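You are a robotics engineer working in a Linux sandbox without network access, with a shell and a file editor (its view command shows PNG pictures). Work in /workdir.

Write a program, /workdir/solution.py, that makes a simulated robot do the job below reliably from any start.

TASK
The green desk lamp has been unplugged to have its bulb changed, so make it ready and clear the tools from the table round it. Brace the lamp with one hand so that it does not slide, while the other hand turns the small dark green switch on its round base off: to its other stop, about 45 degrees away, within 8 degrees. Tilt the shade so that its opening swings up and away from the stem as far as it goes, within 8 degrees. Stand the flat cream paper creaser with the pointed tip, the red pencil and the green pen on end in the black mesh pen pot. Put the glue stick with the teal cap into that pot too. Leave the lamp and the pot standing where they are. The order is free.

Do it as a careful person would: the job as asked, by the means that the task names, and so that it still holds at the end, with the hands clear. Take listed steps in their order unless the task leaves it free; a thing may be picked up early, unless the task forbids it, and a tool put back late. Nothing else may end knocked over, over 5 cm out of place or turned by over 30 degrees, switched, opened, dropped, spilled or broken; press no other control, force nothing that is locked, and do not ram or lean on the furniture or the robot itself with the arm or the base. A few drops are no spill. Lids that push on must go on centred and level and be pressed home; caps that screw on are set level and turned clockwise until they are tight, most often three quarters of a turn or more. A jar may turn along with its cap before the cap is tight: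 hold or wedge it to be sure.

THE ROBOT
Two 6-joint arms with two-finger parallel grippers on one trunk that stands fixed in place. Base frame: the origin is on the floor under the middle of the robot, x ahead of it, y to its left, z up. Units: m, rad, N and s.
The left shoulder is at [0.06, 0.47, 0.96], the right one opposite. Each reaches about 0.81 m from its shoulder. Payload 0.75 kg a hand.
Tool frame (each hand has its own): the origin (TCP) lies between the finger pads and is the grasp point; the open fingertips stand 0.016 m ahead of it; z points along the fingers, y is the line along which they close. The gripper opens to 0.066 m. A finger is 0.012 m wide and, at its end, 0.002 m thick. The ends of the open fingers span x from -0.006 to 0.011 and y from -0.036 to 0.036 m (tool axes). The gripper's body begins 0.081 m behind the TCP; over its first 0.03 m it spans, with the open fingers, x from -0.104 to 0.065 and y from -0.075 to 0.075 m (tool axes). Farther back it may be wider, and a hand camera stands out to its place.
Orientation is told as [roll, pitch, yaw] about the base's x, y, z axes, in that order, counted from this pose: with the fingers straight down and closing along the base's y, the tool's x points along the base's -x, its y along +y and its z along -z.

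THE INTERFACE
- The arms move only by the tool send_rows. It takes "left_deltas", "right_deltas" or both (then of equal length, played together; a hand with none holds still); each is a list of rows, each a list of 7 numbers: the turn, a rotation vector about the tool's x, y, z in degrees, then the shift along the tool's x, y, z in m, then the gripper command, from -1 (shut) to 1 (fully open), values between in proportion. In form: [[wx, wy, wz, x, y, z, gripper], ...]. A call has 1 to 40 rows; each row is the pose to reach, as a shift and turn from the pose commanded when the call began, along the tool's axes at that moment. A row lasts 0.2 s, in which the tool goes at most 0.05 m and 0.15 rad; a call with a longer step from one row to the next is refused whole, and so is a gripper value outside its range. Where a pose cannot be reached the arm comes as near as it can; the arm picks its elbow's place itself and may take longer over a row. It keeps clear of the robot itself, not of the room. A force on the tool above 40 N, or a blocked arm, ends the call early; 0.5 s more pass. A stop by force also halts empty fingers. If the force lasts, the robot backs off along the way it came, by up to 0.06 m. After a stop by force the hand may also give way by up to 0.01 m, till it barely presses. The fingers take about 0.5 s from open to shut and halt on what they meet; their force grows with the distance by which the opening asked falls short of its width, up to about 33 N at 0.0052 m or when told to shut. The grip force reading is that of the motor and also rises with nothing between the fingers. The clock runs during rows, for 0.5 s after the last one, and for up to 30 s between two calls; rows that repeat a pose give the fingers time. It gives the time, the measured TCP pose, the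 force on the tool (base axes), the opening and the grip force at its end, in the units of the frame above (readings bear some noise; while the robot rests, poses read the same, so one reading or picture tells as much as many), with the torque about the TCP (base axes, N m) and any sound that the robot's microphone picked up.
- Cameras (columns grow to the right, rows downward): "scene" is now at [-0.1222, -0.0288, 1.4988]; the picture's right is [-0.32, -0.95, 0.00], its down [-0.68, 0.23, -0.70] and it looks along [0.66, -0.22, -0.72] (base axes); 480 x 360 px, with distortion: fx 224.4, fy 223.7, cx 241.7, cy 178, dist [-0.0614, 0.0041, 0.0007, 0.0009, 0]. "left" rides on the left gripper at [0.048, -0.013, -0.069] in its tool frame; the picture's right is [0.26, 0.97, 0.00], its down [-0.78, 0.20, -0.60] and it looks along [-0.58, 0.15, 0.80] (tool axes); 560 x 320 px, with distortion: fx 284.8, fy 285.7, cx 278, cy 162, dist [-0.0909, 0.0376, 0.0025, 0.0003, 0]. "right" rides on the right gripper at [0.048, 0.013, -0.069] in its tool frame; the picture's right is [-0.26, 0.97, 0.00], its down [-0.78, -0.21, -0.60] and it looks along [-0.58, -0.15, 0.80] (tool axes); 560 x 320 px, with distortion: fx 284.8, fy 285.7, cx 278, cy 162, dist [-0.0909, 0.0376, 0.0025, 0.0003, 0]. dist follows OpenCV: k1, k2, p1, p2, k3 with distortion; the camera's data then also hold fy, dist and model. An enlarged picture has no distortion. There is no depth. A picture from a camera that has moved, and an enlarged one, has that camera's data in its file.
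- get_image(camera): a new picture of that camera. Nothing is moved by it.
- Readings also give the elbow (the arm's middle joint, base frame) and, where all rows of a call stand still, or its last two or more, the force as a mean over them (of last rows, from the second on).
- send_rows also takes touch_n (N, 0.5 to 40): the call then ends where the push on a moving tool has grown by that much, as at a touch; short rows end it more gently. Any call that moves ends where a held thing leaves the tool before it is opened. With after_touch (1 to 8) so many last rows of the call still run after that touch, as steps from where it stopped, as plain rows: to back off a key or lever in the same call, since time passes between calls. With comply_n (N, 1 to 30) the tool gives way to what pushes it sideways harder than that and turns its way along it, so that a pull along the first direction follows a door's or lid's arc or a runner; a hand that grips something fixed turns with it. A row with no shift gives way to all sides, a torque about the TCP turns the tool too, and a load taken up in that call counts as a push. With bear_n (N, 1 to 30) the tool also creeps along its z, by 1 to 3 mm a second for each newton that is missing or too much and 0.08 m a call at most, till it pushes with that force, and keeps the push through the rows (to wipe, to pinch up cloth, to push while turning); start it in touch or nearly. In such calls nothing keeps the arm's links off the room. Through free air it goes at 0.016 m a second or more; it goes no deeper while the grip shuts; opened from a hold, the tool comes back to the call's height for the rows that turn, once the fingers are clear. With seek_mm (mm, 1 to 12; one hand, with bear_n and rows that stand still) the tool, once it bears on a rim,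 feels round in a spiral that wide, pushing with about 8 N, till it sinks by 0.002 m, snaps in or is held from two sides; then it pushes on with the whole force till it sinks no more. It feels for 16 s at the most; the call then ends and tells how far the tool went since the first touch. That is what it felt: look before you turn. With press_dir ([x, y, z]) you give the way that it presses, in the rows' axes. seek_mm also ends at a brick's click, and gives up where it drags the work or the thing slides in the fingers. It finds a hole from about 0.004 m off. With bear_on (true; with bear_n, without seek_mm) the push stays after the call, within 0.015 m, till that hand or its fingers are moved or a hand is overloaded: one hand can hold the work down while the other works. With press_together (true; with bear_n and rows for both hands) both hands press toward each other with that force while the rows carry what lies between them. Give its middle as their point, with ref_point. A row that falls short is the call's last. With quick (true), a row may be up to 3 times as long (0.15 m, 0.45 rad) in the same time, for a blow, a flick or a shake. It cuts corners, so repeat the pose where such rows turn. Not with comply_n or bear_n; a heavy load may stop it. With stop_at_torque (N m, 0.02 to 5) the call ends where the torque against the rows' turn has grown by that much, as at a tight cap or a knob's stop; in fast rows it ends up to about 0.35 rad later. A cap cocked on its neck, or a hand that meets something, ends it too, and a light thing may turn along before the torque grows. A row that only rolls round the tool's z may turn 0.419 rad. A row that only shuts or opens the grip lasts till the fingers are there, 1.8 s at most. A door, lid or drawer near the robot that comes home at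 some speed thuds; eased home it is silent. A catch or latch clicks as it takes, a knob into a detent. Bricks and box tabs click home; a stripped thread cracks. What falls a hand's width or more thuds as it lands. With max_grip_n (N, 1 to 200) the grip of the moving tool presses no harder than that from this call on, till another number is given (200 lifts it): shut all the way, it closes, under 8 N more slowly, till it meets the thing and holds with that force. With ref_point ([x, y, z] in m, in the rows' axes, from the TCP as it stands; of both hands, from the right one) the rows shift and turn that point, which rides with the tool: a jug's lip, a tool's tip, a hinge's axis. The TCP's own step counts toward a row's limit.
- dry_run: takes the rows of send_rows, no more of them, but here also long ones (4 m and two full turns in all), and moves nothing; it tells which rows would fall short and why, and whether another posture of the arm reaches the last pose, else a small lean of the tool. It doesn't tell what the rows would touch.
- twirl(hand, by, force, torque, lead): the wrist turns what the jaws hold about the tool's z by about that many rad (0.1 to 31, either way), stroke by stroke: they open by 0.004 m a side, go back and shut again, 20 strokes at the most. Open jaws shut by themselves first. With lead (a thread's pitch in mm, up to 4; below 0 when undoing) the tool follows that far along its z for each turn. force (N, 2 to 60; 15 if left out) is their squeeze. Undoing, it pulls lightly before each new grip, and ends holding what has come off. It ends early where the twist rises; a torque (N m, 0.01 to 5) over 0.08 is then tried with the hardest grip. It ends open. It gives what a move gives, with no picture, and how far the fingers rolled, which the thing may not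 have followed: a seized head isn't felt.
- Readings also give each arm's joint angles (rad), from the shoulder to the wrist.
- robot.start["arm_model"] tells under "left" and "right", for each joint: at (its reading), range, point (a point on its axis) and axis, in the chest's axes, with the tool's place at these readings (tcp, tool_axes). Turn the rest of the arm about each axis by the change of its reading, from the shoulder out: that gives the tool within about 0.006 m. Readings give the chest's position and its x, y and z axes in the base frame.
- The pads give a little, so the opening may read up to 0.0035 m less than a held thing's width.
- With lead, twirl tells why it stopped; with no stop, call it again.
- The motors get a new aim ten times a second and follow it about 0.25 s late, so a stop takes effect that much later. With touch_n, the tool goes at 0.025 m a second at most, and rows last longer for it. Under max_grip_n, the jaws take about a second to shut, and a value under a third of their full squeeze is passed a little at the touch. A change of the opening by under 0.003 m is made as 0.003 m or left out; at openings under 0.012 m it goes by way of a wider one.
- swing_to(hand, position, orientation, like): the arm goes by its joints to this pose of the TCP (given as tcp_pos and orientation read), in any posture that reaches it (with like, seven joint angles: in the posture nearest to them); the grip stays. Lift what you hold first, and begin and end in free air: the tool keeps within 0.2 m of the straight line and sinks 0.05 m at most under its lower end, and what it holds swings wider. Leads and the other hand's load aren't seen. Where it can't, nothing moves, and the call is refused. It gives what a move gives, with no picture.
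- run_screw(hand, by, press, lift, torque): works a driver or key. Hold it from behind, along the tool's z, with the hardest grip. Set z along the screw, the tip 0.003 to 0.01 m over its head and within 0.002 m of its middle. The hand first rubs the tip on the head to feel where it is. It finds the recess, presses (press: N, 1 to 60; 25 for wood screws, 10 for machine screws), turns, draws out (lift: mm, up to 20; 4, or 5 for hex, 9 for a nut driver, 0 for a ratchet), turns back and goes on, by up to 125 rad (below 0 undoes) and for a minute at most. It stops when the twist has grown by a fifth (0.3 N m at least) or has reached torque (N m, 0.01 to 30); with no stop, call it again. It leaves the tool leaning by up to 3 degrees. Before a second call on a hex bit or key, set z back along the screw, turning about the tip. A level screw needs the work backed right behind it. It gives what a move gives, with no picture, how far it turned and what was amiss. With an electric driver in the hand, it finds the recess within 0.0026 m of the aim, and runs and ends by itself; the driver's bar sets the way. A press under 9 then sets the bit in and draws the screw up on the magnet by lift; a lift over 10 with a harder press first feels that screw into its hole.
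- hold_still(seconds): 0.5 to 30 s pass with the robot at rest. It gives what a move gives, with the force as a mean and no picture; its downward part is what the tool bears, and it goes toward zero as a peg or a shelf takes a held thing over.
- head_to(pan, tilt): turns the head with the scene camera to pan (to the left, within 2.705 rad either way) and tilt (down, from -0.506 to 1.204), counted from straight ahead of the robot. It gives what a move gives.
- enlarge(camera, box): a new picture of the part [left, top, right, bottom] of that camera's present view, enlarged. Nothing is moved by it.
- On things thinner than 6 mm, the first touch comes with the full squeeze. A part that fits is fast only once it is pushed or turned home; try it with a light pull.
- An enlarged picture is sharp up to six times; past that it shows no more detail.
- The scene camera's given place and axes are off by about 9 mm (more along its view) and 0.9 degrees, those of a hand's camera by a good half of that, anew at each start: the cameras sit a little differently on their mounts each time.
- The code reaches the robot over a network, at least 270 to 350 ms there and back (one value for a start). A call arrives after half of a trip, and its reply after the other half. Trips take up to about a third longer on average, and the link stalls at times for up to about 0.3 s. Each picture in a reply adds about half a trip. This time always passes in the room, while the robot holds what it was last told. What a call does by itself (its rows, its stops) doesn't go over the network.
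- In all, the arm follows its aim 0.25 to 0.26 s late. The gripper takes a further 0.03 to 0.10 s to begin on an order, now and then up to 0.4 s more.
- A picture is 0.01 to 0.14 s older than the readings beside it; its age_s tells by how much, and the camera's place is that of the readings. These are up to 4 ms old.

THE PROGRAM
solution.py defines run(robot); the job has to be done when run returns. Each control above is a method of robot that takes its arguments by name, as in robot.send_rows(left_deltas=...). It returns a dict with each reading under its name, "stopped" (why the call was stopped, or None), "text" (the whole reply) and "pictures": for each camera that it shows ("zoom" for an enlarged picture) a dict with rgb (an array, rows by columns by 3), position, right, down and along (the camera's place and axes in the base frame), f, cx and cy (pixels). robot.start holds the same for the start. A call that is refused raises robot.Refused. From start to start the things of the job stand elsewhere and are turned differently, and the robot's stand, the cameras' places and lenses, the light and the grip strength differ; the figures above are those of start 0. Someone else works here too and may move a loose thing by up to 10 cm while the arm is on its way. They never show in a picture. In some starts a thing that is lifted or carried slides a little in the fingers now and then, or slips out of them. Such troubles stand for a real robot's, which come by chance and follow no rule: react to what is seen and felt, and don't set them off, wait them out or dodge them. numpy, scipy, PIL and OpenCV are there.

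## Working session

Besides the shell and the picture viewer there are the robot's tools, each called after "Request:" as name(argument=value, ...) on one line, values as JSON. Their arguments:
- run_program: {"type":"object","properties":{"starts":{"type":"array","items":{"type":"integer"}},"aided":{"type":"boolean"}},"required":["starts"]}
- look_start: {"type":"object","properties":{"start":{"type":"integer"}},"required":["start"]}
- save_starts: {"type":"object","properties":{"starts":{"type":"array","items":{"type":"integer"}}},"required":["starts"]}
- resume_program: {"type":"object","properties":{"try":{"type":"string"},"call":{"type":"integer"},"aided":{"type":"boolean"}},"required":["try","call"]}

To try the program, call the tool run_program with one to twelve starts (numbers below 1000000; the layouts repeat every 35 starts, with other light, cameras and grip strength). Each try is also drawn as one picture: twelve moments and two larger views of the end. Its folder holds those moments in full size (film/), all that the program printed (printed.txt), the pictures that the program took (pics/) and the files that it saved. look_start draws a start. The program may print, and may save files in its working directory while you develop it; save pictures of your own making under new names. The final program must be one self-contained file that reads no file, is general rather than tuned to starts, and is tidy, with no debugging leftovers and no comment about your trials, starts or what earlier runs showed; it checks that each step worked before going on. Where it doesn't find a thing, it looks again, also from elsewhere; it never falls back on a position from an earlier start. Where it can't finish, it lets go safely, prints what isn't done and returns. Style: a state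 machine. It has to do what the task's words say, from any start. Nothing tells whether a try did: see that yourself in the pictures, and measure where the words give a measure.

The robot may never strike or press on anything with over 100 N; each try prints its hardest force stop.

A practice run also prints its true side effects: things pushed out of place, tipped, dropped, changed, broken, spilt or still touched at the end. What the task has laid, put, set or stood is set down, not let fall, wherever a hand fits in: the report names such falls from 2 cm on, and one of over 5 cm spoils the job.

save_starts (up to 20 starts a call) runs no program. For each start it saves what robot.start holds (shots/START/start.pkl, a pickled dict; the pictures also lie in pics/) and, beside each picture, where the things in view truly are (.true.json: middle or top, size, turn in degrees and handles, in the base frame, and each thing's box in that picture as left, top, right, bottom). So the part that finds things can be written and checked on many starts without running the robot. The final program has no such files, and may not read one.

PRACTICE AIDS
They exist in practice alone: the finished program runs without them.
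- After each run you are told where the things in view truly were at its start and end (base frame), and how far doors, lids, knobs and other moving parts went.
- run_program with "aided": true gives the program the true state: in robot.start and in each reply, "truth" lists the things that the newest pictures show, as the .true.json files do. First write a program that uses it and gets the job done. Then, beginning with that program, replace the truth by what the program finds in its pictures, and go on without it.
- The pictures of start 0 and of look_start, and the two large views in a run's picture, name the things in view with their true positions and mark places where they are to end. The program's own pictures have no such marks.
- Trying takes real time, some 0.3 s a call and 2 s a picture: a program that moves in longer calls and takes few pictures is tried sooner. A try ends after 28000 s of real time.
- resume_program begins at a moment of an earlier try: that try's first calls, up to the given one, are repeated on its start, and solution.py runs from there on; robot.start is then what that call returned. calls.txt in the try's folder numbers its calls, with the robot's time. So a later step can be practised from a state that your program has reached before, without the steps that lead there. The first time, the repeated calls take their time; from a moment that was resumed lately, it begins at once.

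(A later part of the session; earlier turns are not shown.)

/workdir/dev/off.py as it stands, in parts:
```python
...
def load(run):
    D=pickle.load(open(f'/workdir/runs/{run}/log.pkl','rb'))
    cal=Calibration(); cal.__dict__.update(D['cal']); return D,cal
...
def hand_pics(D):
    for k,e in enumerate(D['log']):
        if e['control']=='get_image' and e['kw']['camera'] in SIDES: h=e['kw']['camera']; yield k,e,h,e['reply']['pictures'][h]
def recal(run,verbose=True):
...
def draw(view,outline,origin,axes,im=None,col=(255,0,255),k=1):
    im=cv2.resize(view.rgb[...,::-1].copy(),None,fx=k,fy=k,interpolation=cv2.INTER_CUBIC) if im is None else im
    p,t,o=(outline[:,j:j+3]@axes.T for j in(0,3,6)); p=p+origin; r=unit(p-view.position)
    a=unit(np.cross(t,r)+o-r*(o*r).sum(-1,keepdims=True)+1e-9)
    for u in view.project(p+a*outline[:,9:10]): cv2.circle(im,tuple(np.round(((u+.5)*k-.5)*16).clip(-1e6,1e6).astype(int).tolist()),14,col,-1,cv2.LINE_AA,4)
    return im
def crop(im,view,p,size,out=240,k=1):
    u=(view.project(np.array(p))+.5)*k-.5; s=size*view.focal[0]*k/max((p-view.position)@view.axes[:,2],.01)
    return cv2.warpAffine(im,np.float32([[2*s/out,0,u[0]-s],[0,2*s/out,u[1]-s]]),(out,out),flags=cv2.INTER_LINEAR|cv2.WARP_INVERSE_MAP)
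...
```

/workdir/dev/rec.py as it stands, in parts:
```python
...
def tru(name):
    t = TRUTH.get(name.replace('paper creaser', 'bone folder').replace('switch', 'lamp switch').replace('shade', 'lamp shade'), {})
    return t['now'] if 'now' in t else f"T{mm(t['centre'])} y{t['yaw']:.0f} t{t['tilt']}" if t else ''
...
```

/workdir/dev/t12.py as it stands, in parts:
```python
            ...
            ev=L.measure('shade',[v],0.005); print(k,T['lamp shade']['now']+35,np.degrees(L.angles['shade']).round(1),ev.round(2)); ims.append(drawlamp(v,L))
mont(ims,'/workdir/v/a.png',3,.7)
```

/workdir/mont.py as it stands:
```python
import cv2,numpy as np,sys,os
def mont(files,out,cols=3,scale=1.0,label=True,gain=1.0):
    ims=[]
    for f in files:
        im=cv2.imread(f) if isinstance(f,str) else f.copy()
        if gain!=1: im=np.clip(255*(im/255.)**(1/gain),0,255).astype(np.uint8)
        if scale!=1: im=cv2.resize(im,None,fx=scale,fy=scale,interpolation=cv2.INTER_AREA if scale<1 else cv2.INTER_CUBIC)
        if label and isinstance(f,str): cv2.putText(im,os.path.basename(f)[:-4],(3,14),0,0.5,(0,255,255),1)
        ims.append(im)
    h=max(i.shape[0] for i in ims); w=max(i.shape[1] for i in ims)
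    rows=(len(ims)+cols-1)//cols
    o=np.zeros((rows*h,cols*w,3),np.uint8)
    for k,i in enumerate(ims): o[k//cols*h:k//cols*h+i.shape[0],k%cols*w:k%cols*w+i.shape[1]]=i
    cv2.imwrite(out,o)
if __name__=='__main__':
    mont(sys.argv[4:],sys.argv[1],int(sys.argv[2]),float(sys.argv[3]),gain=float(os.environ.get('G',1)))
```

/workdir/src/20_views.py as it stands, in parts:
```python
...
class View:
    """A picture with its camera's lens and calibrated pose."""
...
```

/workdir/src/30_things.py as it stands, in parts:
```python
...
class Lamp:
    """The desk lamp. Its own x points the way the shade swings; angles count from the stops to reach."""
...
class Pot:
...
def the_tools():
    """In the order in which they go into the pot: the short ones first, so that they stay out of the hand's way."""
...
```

```bash
cd /workdir/dev; cat > snap.py <<'E'
from off import *
def pic(D,call):
    p=list(D['log'][call-1]['reply']['pictures'].values())[0]; return dict(p,rgb=cv2.imdecode(p['rgb'],1))
def views(D,s):
    return [View(pic(D,c) if c else dict(p,rgb=cv2.imdecode(p['rgb'],1)),pos,ax,cv2.imdecode(cl,0)) for c,pos,ax,cl,p in s['views']]
def truth_at(D,call,name):
    name=name.replace('paper creaser','bone folder').replace('pot','pen pot')
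    for e in D['log'][call-1:max(call-4,0):-1]:
        for t in e['reply'].get('truth',[]):
            if t['name']==name: return t
TOOLS={t.name:t for t in the_tools()}
def outline_of(s): return Pot.OUTLINE if s['kind']=='pot' else Lamp.OUTLINES[s['name']] if s['kind']=='part' else TOOLS[s['name']].outline
def tile(v,outline,c,a,size=.13,out=320,more=None):
    im=(255*(v.rgb[...,::-1]/255.)**.6).astype(np.uint8); im[v.clear==0]=im[v.clear==0]*[1,.8,.8]+[0,0,0]
    im=draw(v,outline,c,a,im)
    if more: im=draw(v,outline,*more,im,col=(255,255,0))
    if v.size[0]==560: return cv2.resize(im,(out,out*320//560),interpolation=cv2.INTER_AREA)
    return crop(im,v,c,size,out)
def show(items,size=.13,cols=4,out=320):
    ims=[]
    for r,call,kind,*name in items:
        D,cal=load(r); s=[s for s in D['snap'] if s['call']==call and s['kind']==kind and (not name or s['name']==name[0])][0]
        V=views(D,s); V=[v for k,v in enumerate(V) if k==0 or s['views'][k][0]!=s['views'][k-1][0]]
        for v in V[:2]:
            im=tile(v,outline_of(s),s['found']['centre'],s['found']['axes'],size,out); cv2.putText(im,f"{r[9:]} #{call}",(3,14),0,.5,(0,255,255),1); ims.append(im)
    mont(ims,'/workdir/v/a.png',cols)
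E
rm -f ../v/a.png; python3 -c "
from snap import *
show([('011_start0',210,'grip'),('011_start0',252,'grip'),('011_start3',49,'grip'),('011_start3',80,'grip'),('011_start3',55,'grip'),('011_start0',214,'grip')])"
```

```text
(no output)
```

View /workdir/v/a.png

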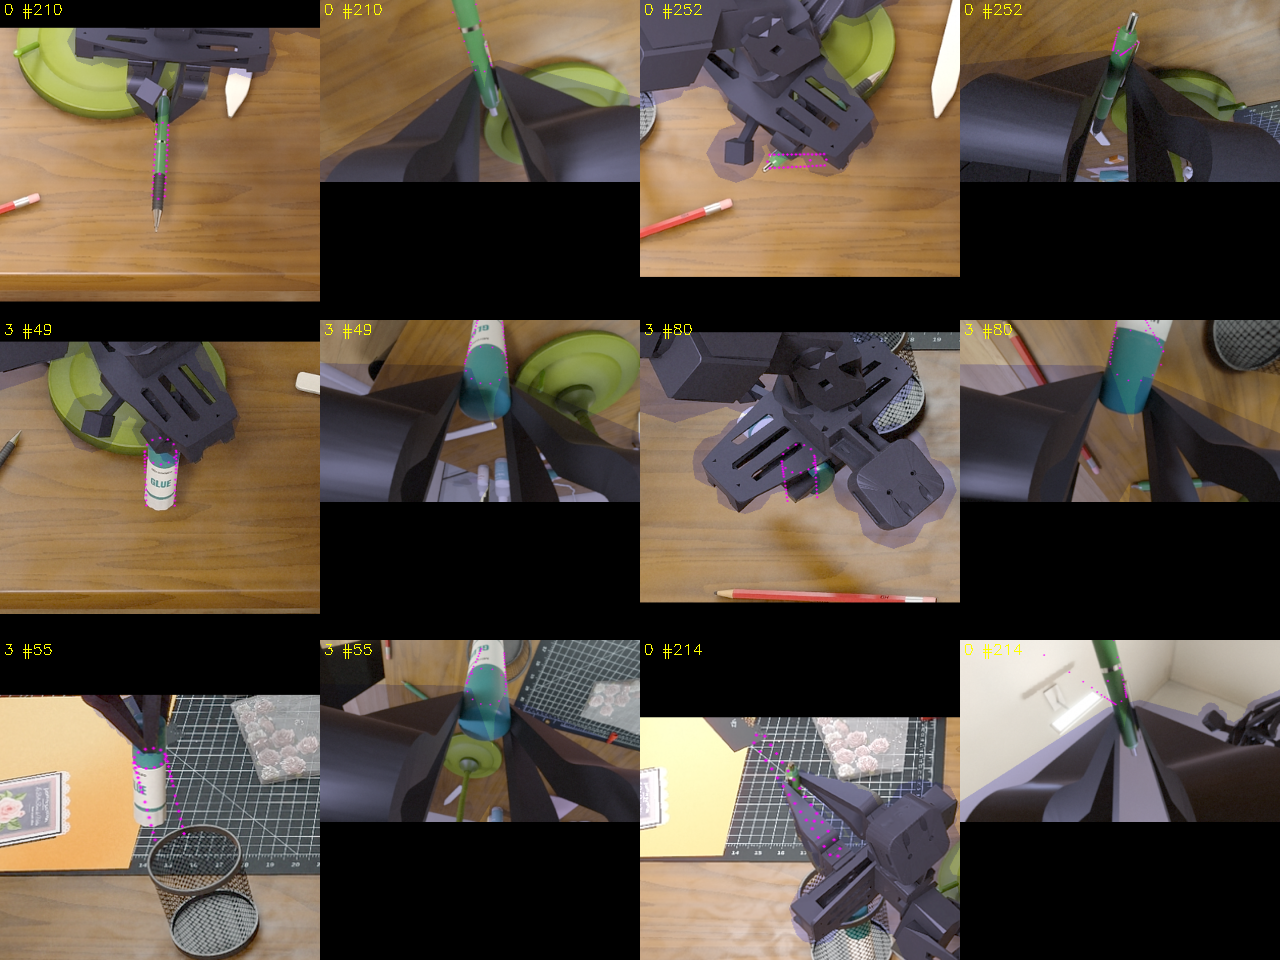

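```bash
cd /workdir && wc -l src/*.py dev/*.py && cat src/10_geometry.py src/20_views.py
```

```text
   134 src/10_geometry.py
   324 src/20_views.py
   387 src/30_things.py
   170 src/40_planning.py
   214 src/50_arm.py
   260 src/60_plans.py
   334 src/70_job.py
    38 dev/ba.py
    28 dev/common.py
    18 dev/e1.py
    21 dev/e2.py
    56 dev/e3.py
    10 dev/e4.py
    19 dev/e5.py
    23 dev/e6.py
    15 dev/fake.py
    16 dev/g.py
    15 dev/j1.py
    23 dev/j2.py
    12 dev/j3.py
    21 dev/j4.py
     8 dev/j5.py
    81 dev/lib0.py
    55 dev/off.py
     9 dev/p1.py
    15 dev/p2.py
    74 dev/rec.py
    31 dev/reg.py
    60 dev/reg2.py
    26 dev/snap.py
    23 dev/t1.py
     8 dev/t10.py
    16 dev/t11.py
    12 dev/t12.py
    44 dev/t2.py
    11 dev/t3.py
    14 dev/t4.py
    55 dev/t5.py
     8 dev/t6.py
     8 dev/t7.py
    10 dev/t8.py
    11 dev/t9.py
  2717 total
from functools import cached_property, partial
from types import SimpleNamespace

import cv2
import numpy as np
from scipy.ndimage import binary_propagation, distance_transform_edt, map_coordinates
from scipy.spatial.transform import Rotation

TABLE = 0.75
UP = np.array([0.0, 0.0, 1.0])
FINGERS_DOWN = np.diag([-1.0, 1.0, -1.0])
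SIDES = {"left": 1, "right": -1}
MAX_OPENING, EMPTY = 0.066, 0.002
# In tool axes: the middle of the fingers' ends, their two corners, and where the pads hold a thing.
FINGERTIP = np.array([0.0035, 0.0, 0.016])
FINGERTIP_CORNERS = FINGERTIP + np.outer([-0.005, 0.005], [1, 0, 0])
PADS = np.array([0.0035, 0.0, 0.011])


class Trouble(Exception):
    """A step did not work; the state machine decides how to go on."""


# ---------------------------------------------------------------- geometry

def unit(v):
    v = np.asarray(v, float)
    return v / np.linalg.norm(v, axis=-1, keepdims=True)


def length(v):
    return np.linalg.norm(v, axis=-1)


def wrap(angle):
    return (angle + np.pi) % (2 * np.pi) - np.pi


def turn(rotvec):
    rotvec = np.array(rotvec, float)
    return Rotation.from_rotvec(rotvec.reshape(-1, 3)).as_matrix().reshape(rotvec.shape + (3,))


def turn_vector(matrix):
    return Rotation.from_matrix(matrix).as_rotvec()


def about_y(angle):
    return turn(np.multiply.outer(angle, [0.0, 1.0, 0.0]))


def about_z(angle):
    return turn(np.multiply.outer(angle, UP))


def heading(angle):
    """Level unit vector(s) at this bearing."""
    return np.stack([np.cos(angle), np.sin(angle), np.zeros_like(angle)], -1)


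def bearing(v):
    return np.arctan2(v[..., 1], v[..., 0])


def leaning(towards, tilt, roll):
    """Tool axes with the fingers tilted from straight down towards a bearing, then rolled."""
    return about_z(towards) @ about_y(-np.asarray(tilt)) @ FINGERS_DOWN @ about_z(roll)


def relative(origin, axes, point, point_axes):
    """A pose as seen from a frame."""
    return np.einsum("...i,...ij->...j", point - origin, axes), np.swapaxes(axes, -1, -2) @ point_axes


def combinations(*ranges):
    return [grid.ravel() for grid in np.meshgrid(*ranges, indexing="ij")]


def at_height(point, z):
    return np.array([point[0], point[1], z])


def ring(centre, radius, count=48):
    return centre + radius * heading(np.linspace(0, 2 * np.pi, count, endpoint=False))


# ---------------------------------------------------------------- kinematics

UPPER_ARM, FOREARM, HAND, ARM_BEND = 0.3059, 0.300, 0.1998, 0.196
# The wrist's pitch is kept positive, so that no path crosses its singularity.
JOINT_LOW = np.array([-1.2, -1.2, 0.12, -2.92, 0.2, -2.85])
JOINT_HIGH = np.array([1.9, 1.185, 2.9, 2.92, 2.12, 2.85])
HOME = np.array([0.0, -0.335, 1.585, 0.0, 1.9, 0.0])


def shoulder(side):
    return np.array([0.06, 0.47 * side, 0.96])


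def forward(side, q):
    """TCP, tool axes, elbow and forearm axes for joint angles (one set or many)."""
    q = np.asarray(q, float)
    base = about_z(-side * q[..., 0])
    elbow = shoulder(side) + UPPER_ARM * (base @ about_y(q[..., 1] + ARM_BEND))[..., 2]
    forearm = base @ about_y(q[..., 1] + q[..., 2]) @ about_z(-side * q[..., 3])
    axes = forearm @ about_y(q[..., 4]) @ about_z(-side * q[..., 5])
    return elbow + FOREARM * forearm[..., 2] + HAND * axes[..., 2], axes, elbow, forearm


def inverse(side, tcp, axes):
    """Joint angles for tool poses, and how far (rad) they stay within their limits."""
    wrist = tcp - HAND * axes[..., 2] - shoulder(side)
    span = np.clip(length(wrist), 0.05, UPPER_ARM + FOREARM - 1e-6)
    slope = np.arctan2(length(wrist[..., :2]), wrist[..., 2])
    upper = slope - np.arccos((UPPER_ARM ** 2 + span ** 2 - FOREARM ** 2) / (2 * UPPER_ARM * span))
    lower = slope + np.arccos((FOREARM ** 2 + span ** 2 - UPPER_ARM ** 2) / (2 * FOREARM * span))
    rest = np.swapaxes(about_z(bearing(wrist)) @ about_y(lower), -1, -2) @ axes
    q = np.stack([-side * bearing(wrist), upper - ARM_BEND, lower - upper + ARM_BEND,
                  -side * np.arctan2(rest[..., 1, 2], rest[..., 0, 2]),
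                  np.arccos(np.clip(rest[..., 2, 2], -1, 1)),
                  -side * np.arctan2(rest[..., 2, 1], -rest[..., 2, 0])], -1)
    room = np.minimum(q - JOINT_LOW, JOINT_HIGH - q).min(-1)
    return q, np.minimum(room, 5 * (UPPER_ARM + FOREARM - 0.008 - length(wrist)))


def joint_loads(side, q):
    """Rough torque of the arm's weight on joints 2 to 5."""
    tcp, axes, elbow, forearm = forward(side, q)
    wrist = tcp - HAND * axes[:, 2]
    pitch = heading(np.pi / 2 - side * q[0])
    weights = [(6.5, tcp - 0.1 * axes[:, 2]), (7.5, 0.4 * elbow + 0.6 * wrist), (8.0, (shoulder(side) + elbow) / 2)]
    joints = [(shoulder(side), pitch, 3), (elbow, pitch, 2), (wrist, -side * forearm[:, 2], 1), (wrist, forearm[:, 1], 1)]
    return np.array([sum(np.cross(axis, at - point)[2] * -weight for weight, at in weights[:count])
                     for point, axis, count in joints])


# ---------------------------------------------------------------- pictures

PIXEL = 0.001


class View:
    """A picture with its camera's lens and calibrated pose."""

    def __init__(self, picture, position, axes, clear=None):
        self.picture, self.position, self.axes = picture, position, axes
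        self.rgb = picture["rgb"]
        self.size = np.array(self.rgb.shape[1::-1])
        self.focal = np.array([picture["f"], picture.get("fy", picture["f"])])
        self.centre = np.array([picture["cx"], picture["cy"]])
        self.dist = np.array(picture.get("dist", np.zeros(5)), float)
        self.clear = np.ones(self.rgb.shape[:2], np.uint8) if clear is None else clear

    @cached_property
    def colours(self):
        return colour_maps(self.rgb, self.clear > 0)

    def project(self, points):
        local = (points - self.position) @ self.axes
        depth = np.maximum(local[..., 2], 1e-4)
        x, y = np.clip(local[..., 0] / depth, -1.6, 1.6), np.clip(local[..., 1] / depth, -1.6, 1.6)
        k1, k2, p1, p2, k3 = self.dist
        r2 = x * x + y * y
        gain = 1 + r2 * (k1 + r2 * (k2 + r2 * k3))
        bent = [x * gain + 2 * p1 * x * y + p2 * (r2 + 2 * x * x), y * gain + p1 * (r2 + 2 * y * y) + 2 * p2 * x * y]
        return np.stack(bent, -1) * self.focal + self.centre

    def colour_at(self, points, colour):
        """How well the picture fits a colour (or one for each column) at a 2-D array of points."""
        pixels = self.project(points).astype(np.float32)
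        pixels[(pixels[..., 1] < 0) | (pixels[..., 1] > self.size[1] - 1)] = -1e5
        pixels[..., 1] += colour * self.size[1]
        return cv2.remap(self.colours.reshape(-1, self.size[0]), pixels, None, cv2.INTER_LINEAR, borderValue=np.nan)

    def outline(self, points):
        """The outline of a convex solid in the picture."""
        ahead = points[(points - self.position) @ self.axes[:, 2] > 0.004]
        return cv2.convexHull(np.round(self.project(ahead)).astype(np.int32)) if len(ahead) > 2 else None

    def hide(self, solids):
        """Mark what lies behind these convex solids as unseen."""
        for outline in map(self.outline, solids):
            if outline is not None:
                cv2.fillConvexPoly(self.clear, outline, 0)
        return self

    def local_rays(self, pixels):
        lens = np.array([[self.focal[0], 0, self.centre[0]], [0, self.focal[1], self.centre[1]], [0, 0, 1]])
        flat = cv2.undistortPoints(np.array(pixels, float).reshape(-1, 1, 2), lens, self.dist).reshape(-1, 2)
        return np.c_[flat, np.ones(len(flat))]

    def on_level(self, pixels, z):
        return meet_level(self.position, self.local_rays(pixels) @ self.axes.T, z)

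    def resample(self, points, image=None):
        """The picture's colours at a 2-D array of points, and which of them are seen."""
        pixels = self.project(points).astype(np.float32)
        image = self.rgb if image is None else image
        return (cv2.remap(image, pixels, None, cv2.INTER_LINEAR, borderMode=cv2.BORDER_REPLICATE),
                cv2.remap(self.clear, pixels, None, cv2.INTER_NEAREST) > 0)


def meet_level(origin, rays, z):
    return origin + rays * ((z - origin[2]) / rays[..., 2:])


def camera_axes(picture):
    return turn(turn_vector(np.array([picture["right"], picture["down"], picture["along"]]).T))


def level_grid(low, high, z):
    """Points of a level patch: rows run along x, columns along y."""
    x, y = np.meshgrid(np.arange(low[0], high[0] - 1e-6, PIXEL), np.arange(low[1], high[1] - 1e-6, PIXEL), indexing="ij")
    return np.stack([x, y, np.full_like(x, z)], -1)


def blur(image, sigma):
    return cv2.GaussianBlur(image.astype(np.float32), (0, 0), sigma)


def shrink(mask, size):
    return cv2.erode(mask.astype(np.uint8), np.ones((size, size), np.uint8)) > 0


def wooden(image):
    r, g, b = np.moveaxis(blur(image, 1.2), -1, 0)
    return (r > 1.06 * g) & (r > 1.14 * b) & (r > 18) & (r < 2.8 * g)


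def ramp(value, low, high):
    return np.clip((value - low) / (high - low), 0, 1)


LAMP_GREEN, DARK_GREEN, RED, PEN_GREEN, TEAL, WHITE, BLACK, WOOD = range(8)


def colour_maps(image, seen):
    """How well each pixel fits each of the colours above, from 0 to 1; NaN where it is unseen."""
    r, g, b = np.moveaxis(np.log(blur(image, 0.8) + 4), -1, 0)
    green, blue = g - r, b - g
    wood = (green < -0.25) & (green > -0.8) & (blue < -0.45) & seen
    level = np.median(r[wood]) if wood.mean() > 0.03 else 4.75
    lit = ramp(g - level, -1.9, -1.4)
    pale = ramp(np.abs(green), 0.3, 0.15) * ramp(np.abs(blue), 0.45, 0.25)
    maps = np.array([
        ramp(green, -0.22, -0.02) * ramp(blue, -0.3, -0.55) * lit,
        ramp(green, 0.15, 0.45) * ramp(blue, -0.3, -0.55),
        ramp(blue - green, 0.1, 0.6) * ramp(green, -0.2, -0.4),
        ramp(green, -0.05, 0.25) * ramp(blue, -1.0, -0.75) * ramp(blue, 0.0, -0.15) * lit,
        ramp(green, 0.2, 0.5) * ramp(blue, -0.45, -0.28) * lit,
        ramp(b - level, -0.55, 0.75) * pale,
        ramp(r - level, 0.15, -0.85),
        ramp(green, -0.12, -0.25) * ramp(blue, -0.15, -0.35)], np.float32)
    return np.where(seen, maps, np.float32("nan"))


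def grain(image, seen):
    """The wood's grain with even contrast, and where there is wood."""
    mask = shrink(wooden(image) & seen, 5)
    grey = np.log(image.astype(np.float32) @ np.float32([0.5, 0.4, 0.1]) + 5) * mask
    band = mask * (blur(grey, 1) / (blur(mask, 1) + 1e-4) - blur(grey, 4) / (blur(mask, 4) + 1e-4))
    return band / np.sqrt(blur(band * band, 10) + 1e-5), mask


class TableMap(View):
    """Enlarged scene pictures, stitched into what that camera would see looking straight down."""

    LOW, HIGH = np.array([0.15, -0.55]), np.array([0.85, 0.60])

    def __init__(self, views):
        self.points = level_grid(self.LOW, self.HIGH, TABLE)
        position, self.scene_axes = views[0].position, views[0].axes
        total, weight = 0, 0
        for view in views:
            image, seen = view.resample(self.points)
            share = cv2.distanceTransform(seen.astype(np.uint8), cv2.DIST_L2, 3).clip(0, 200)
            total, weight = total + image * share[..., None], weight + share
        row, column = (position[:2] - self.LOW) / PIXEL
        picture = {"rgb": (total / np.maximum(weight, 1e-3)[..., None]).astype(np.uint8),
                   "f": (position[2] - TABLE) / PIXEL, "cx": column, "cy": row}
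        super().__init__(picture, position, np.array([[0, 1, 0], [1, 0, 0], [0, 0, -1.0]]), (weight > 0).astype(np.uint8))
        self.grain, self.wood = grain(self.rgb, weight > 0)

    def cell(self, point):
        index = np.round((np.asarray(point)[..., :2] - self.LOW) / PIXEL).astype(int)
        return np.clip(index, 0, np.array(self.clear.shape) - 1)

    def scene_rays(self, points):
        return (points - self.position) @ self.scene_axes

    def match(self, view, scene_pose, reach, tolerance):
        """Pixels of a hand picture whose grain is found in the map, with the scene camera's rays to it."""
        (top, left), (bottom, right) = self.cell(view.position - 0.4), self.cell(view.position + 0.4)
        points = self.points[top:bottom, left:right]

        def corrected(map_points):
            return meet_level(scene_pose[0], self.scene_rays(map_points) @ scene_pose[1].T, TABLE)

        image, seen = view.resample(corrected(points))
        distance = length(points - view.position)
        band, mask = grain(image, seen & (distance < min(0.48, 3.0 * (view.position[2] - TABLE))))
        padded = np.pad(self.grain, reach)[top:, left:]
        half = 24 if mask.sum() > 20000 else 15
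        step = int(np.clip(np.sqrt(mask.sum() / 150), 7, 24))
        found = []
        for i in range(half, band.shape[0] - half, step):
            for j in range(half, band.shape[1] - half, step):
                patch = np.s_[i - half:i + half + 1, j - half:j + half + 1]
                if mask[patch].mean() < 0.6:
                    continue
                window = padded[i - half:i + half + 1 + 2 * reach, j - half:j + half + 1 + 2 * reach]
                fit = cv2.matchTemplate(window, band[patch], cv2.TM_CCOEFF_NORMED)
                _, best, _, (col, row) = cv2.minMaxLoc(fit)
                if best > 0.33 and 0 < col < 2 * reach and 0 < row < 2 * reach:
                    shift = [row - reach + peak(*fit[row - 1:row + 2, col]), col - reach + peak(*fit[row, col - 1:col + 2]), 0]
                    found.append((points[i, j], points[i, j] + PIXEL * np.array(shift)))
        if len(found) < 12:
            return None
        expected, actual = np.array(found).transpose(1, 0, 2)
        _, agree = cv2.findHomography(expected[:, :2] / PIXEL, actual[:, :2] / PIXEL, cv2.RANSAC, tolerance / PIXEL)
        if agree is None or agree.sum() < max(12, 0.2 * len(found)):
            return None
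        agree = agree.ravel() > 0
        return view.local_rays(view.project(corrected(expected[agree]))), self.scene_rays(actual[agree])


def peak(before, best, after):
    return 0.5 * (before - after) / (before - 2 * best + after - 1e-9)


# ---------------------------------------------------------------- calibration

# Outline of the two open fingertips as the right hand's camera sees them (tool axes).
FINGER_OUTLINES = np.array([
    [(15.3, -49.1, -20), (8.2, -32.1, 16), (-1.7, -32.2, 16), (-7.2, -30.6, -20)],
    [(-17.4, 37.2, -20), (-1.4, 32.7, 16), (8.5, 32.9, 16), (14.6, 51.6, -20)]]) / 1000


class Calibration:
    """Running estimate of what the readings get wrong.

    It holds the pose error of the scene camera and, for each arm, the joints' zero errors, their
    sag under load and the pose error of the hand camera. Each hand picture that is matched with
    the table map refines it; the joints' play at that moment is estimated along with it.
    """

    SCENE_SPREAD = [0.012] * 3 + [0.01] * 3
    ARM_SPREAD = [0.015, 0.015, 0.02, 0.04, 0.03, 0.08] + [0.002, 0.003, 0.006, 0.006] + [0.005] * 3 + [0.006] * 3
    PLAY = np.array([0.002, 0.0015, 0.002, 0.002, 0.003, 0.0025])

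    def __init__(self):
        self.state = np.zeros(6 + 2 * len(self.ARM_SPREAD))
        self.information = np.diag(np.array(self.SCENE_SPREAD + 2 * self.ARM_SPREAD) ** -2.0)
        self.play = {side: np.zeros(6) for side in SIDES.values()}
        self.matches = {side: 0 for side in SIDES.values()}
        self.mount = {}

    def part(self, side):
        start = 6 + (side < 0) * len(self.ARM_SPREAD)
        return slice(start, start + len(self.ARM_SPREAD))

    def scene_pose(self, position, axes, state=None):
        error = (self.state if state is None else state)[:6]
        return position + axes @ error[:3], axes @ turn(error[3:])

    def scene_view(self, picture):
        return View(picture, *self.scene_pose(np.array(picture["position"]), camera_axes(picture)))

    def joint_errors(self, side, q, state=None, play=None):
        error = (self.state if state is None else state)[self.part(side)]
        return error[:6] + np.r_[0, error[6:10] * joint_loads(side, q), 0] + (self.play[side] if play is None else play)

    def camera_in_tool(self, side, state=None):
        error = (self.state if state is None else state)[self.part(side)]
        position, axes = self.mount[side]
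        return position + error[10:13], turn(error[13:]) @ axes

    def hand_pose(self, side, q, state=None, play=None):
        tcp, axes, _, _ = forward(side, q + self.joint_errors(side, q, state, play))
        position, lens_axes = self.camera_in_tool(side, state)
        return tcp + axes @ position, axes @ lens_axes

    def update(self, side, misfit):
        """Gauss-Newton steps on misfit(state, play), weighed against what is known so far."""
        count = len(self.state)
        prior = np.zeros((count + 6, count + 6))
        prior[:count, :count], prior[count:, count:] = self.information, np.diag(self.PLAY ** -2)
        start = np.r_[self.state, np.zeros(6)]
        active = np.r_[:6, self.part(side), count:count + 6]
        z = start.copy()
        for _ in range(3):
            residual = misfit(z[:count], z[count:])
            slope = np.zeros((len(residual), len(z)))
            for k in active:
                nudged = z + 1e-6 * (np.arange(len(z)) == k)
                slope[:, k] = (misfit(nudged[:count], nudged[count:]) - residual) / 1e-6
            total = prior + slope.T @ slope
            z = z - np.linalg.solve(total, prior @ (z - start) + slope.T @ residual)
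        information = np.linalg.inv(np.linalg.inv(total)[:count, :count])
        return z[:count], z[count:], information, (z - start) @ prior @ (z - start)

    def register(self, side, q, picture, clear, table, scene_picture):
        """Match a hand picture with the map and learn from it. Tells whether that worked."""
        state, play = self.state, self.play[side]
        scene = np.array(scene_picture["position"]), camera_axes(scene_picture)
        stages = [(14, 0.0015, [0]), (5, 0.001, [0])]
        if self.matches[side] < 2:
            stages.insert(0, (55, 0.002, [0] if self.matches[side] else np.arange(-0.12, 0.13, 0.04)))
        for reach, tolerance, rolls in stages:
            views = [View(picture, *self.hand_pose(side, q + roll * np.eye(6)[5], state, play), clear) for roll in rolls]
            found = [table.match(view, self.scene_pose(*scene, state), reach, tolerance) for view in views]
            if not any(found):
                return False
            hand_rays, scene_rays = max(filter(None, found), key=lambda pairs: len(pairs[0]))
            noise = np.array([0.0004, 0.0007]) * np.sqrt(max(1, len(hand_rays) / 12))

            def misfit(state, play):
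                position, axes = self.hand_pose(side, q, state, play)
                origin, scene_axes = self.scene_pose(*scene, state)
                gap = meet_level(position, hand_rays @ axes.T, TABLE) - meet_level(origin, scene_rays @ scene_axes.T, TABLE)
                return (gap[:, :2] / noise).ravel()

            state, play, information, surprise = self.update(side, misfit)
        if surprise > 120:
            return False
        self.state, self.play[side], self.information = state, play, information
        self.matches[side] += 1
        return True

    def fit_fingertips(self, side, picture):
        """Find where the hand camera sits from the outline of the open fingers."""
        red = blur(np.log(picture["rgb"][..., 0] + 10.0), 0.8)
        view = View(picture, *self.mount[side])
        corners = FINGER_OUTLINES * [1, -side, 1]
        points = np.concatenate([np.linspace(finger[k], finger[k + 1], n)[1:-1]
                                 for finger in corners for k, n in enumerate((22, 10, 22))])
        along = np.concatenate([np.tile(finger[k + 1] - finger[k], (n - 2, 1))
                                for finger in corners for k, n in enumerate((22, 10, 22))])
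        outward = -side * unit(view.project(points + 0.01 * along) - view.project(points)) @ [[0, -1], [1, 0]]
        shift = np.zeros(3)
        for span, step, width in ((0.016, 0.001, 3.0), (0.0015, 0.00025, 1.2)):
            shifts = shift + np.array(combinations(*[np.arange(-span, span + step / 2, step)] * 3)).T
            pixels = view.project(points - shifts[:, None])
            edge = np.tanh(2 * (sample(red, pixels + width * outward) - sample(red, pixels - width * outward))).mean(1)
            shift = shifts[edge.argmax()]
        if edge.max() < 0.35:
            return
        seen = view.project(corners.reshape(-1, 3) - shift)

        def misfit(state, _):
            placed = View(picture, *self.camera_in_tool(side, state))
            return ((placed.project(corners.reshape(-1, 3)) - seen) / 2.5).ravel()

        self.state, _, self.information, _ = self.update(side, misfit)


def sample(image, pixels):
    return map_coordinates(image, [pixels[..., 1], pixels[..., 0]], order=1, mode="nearest")
```

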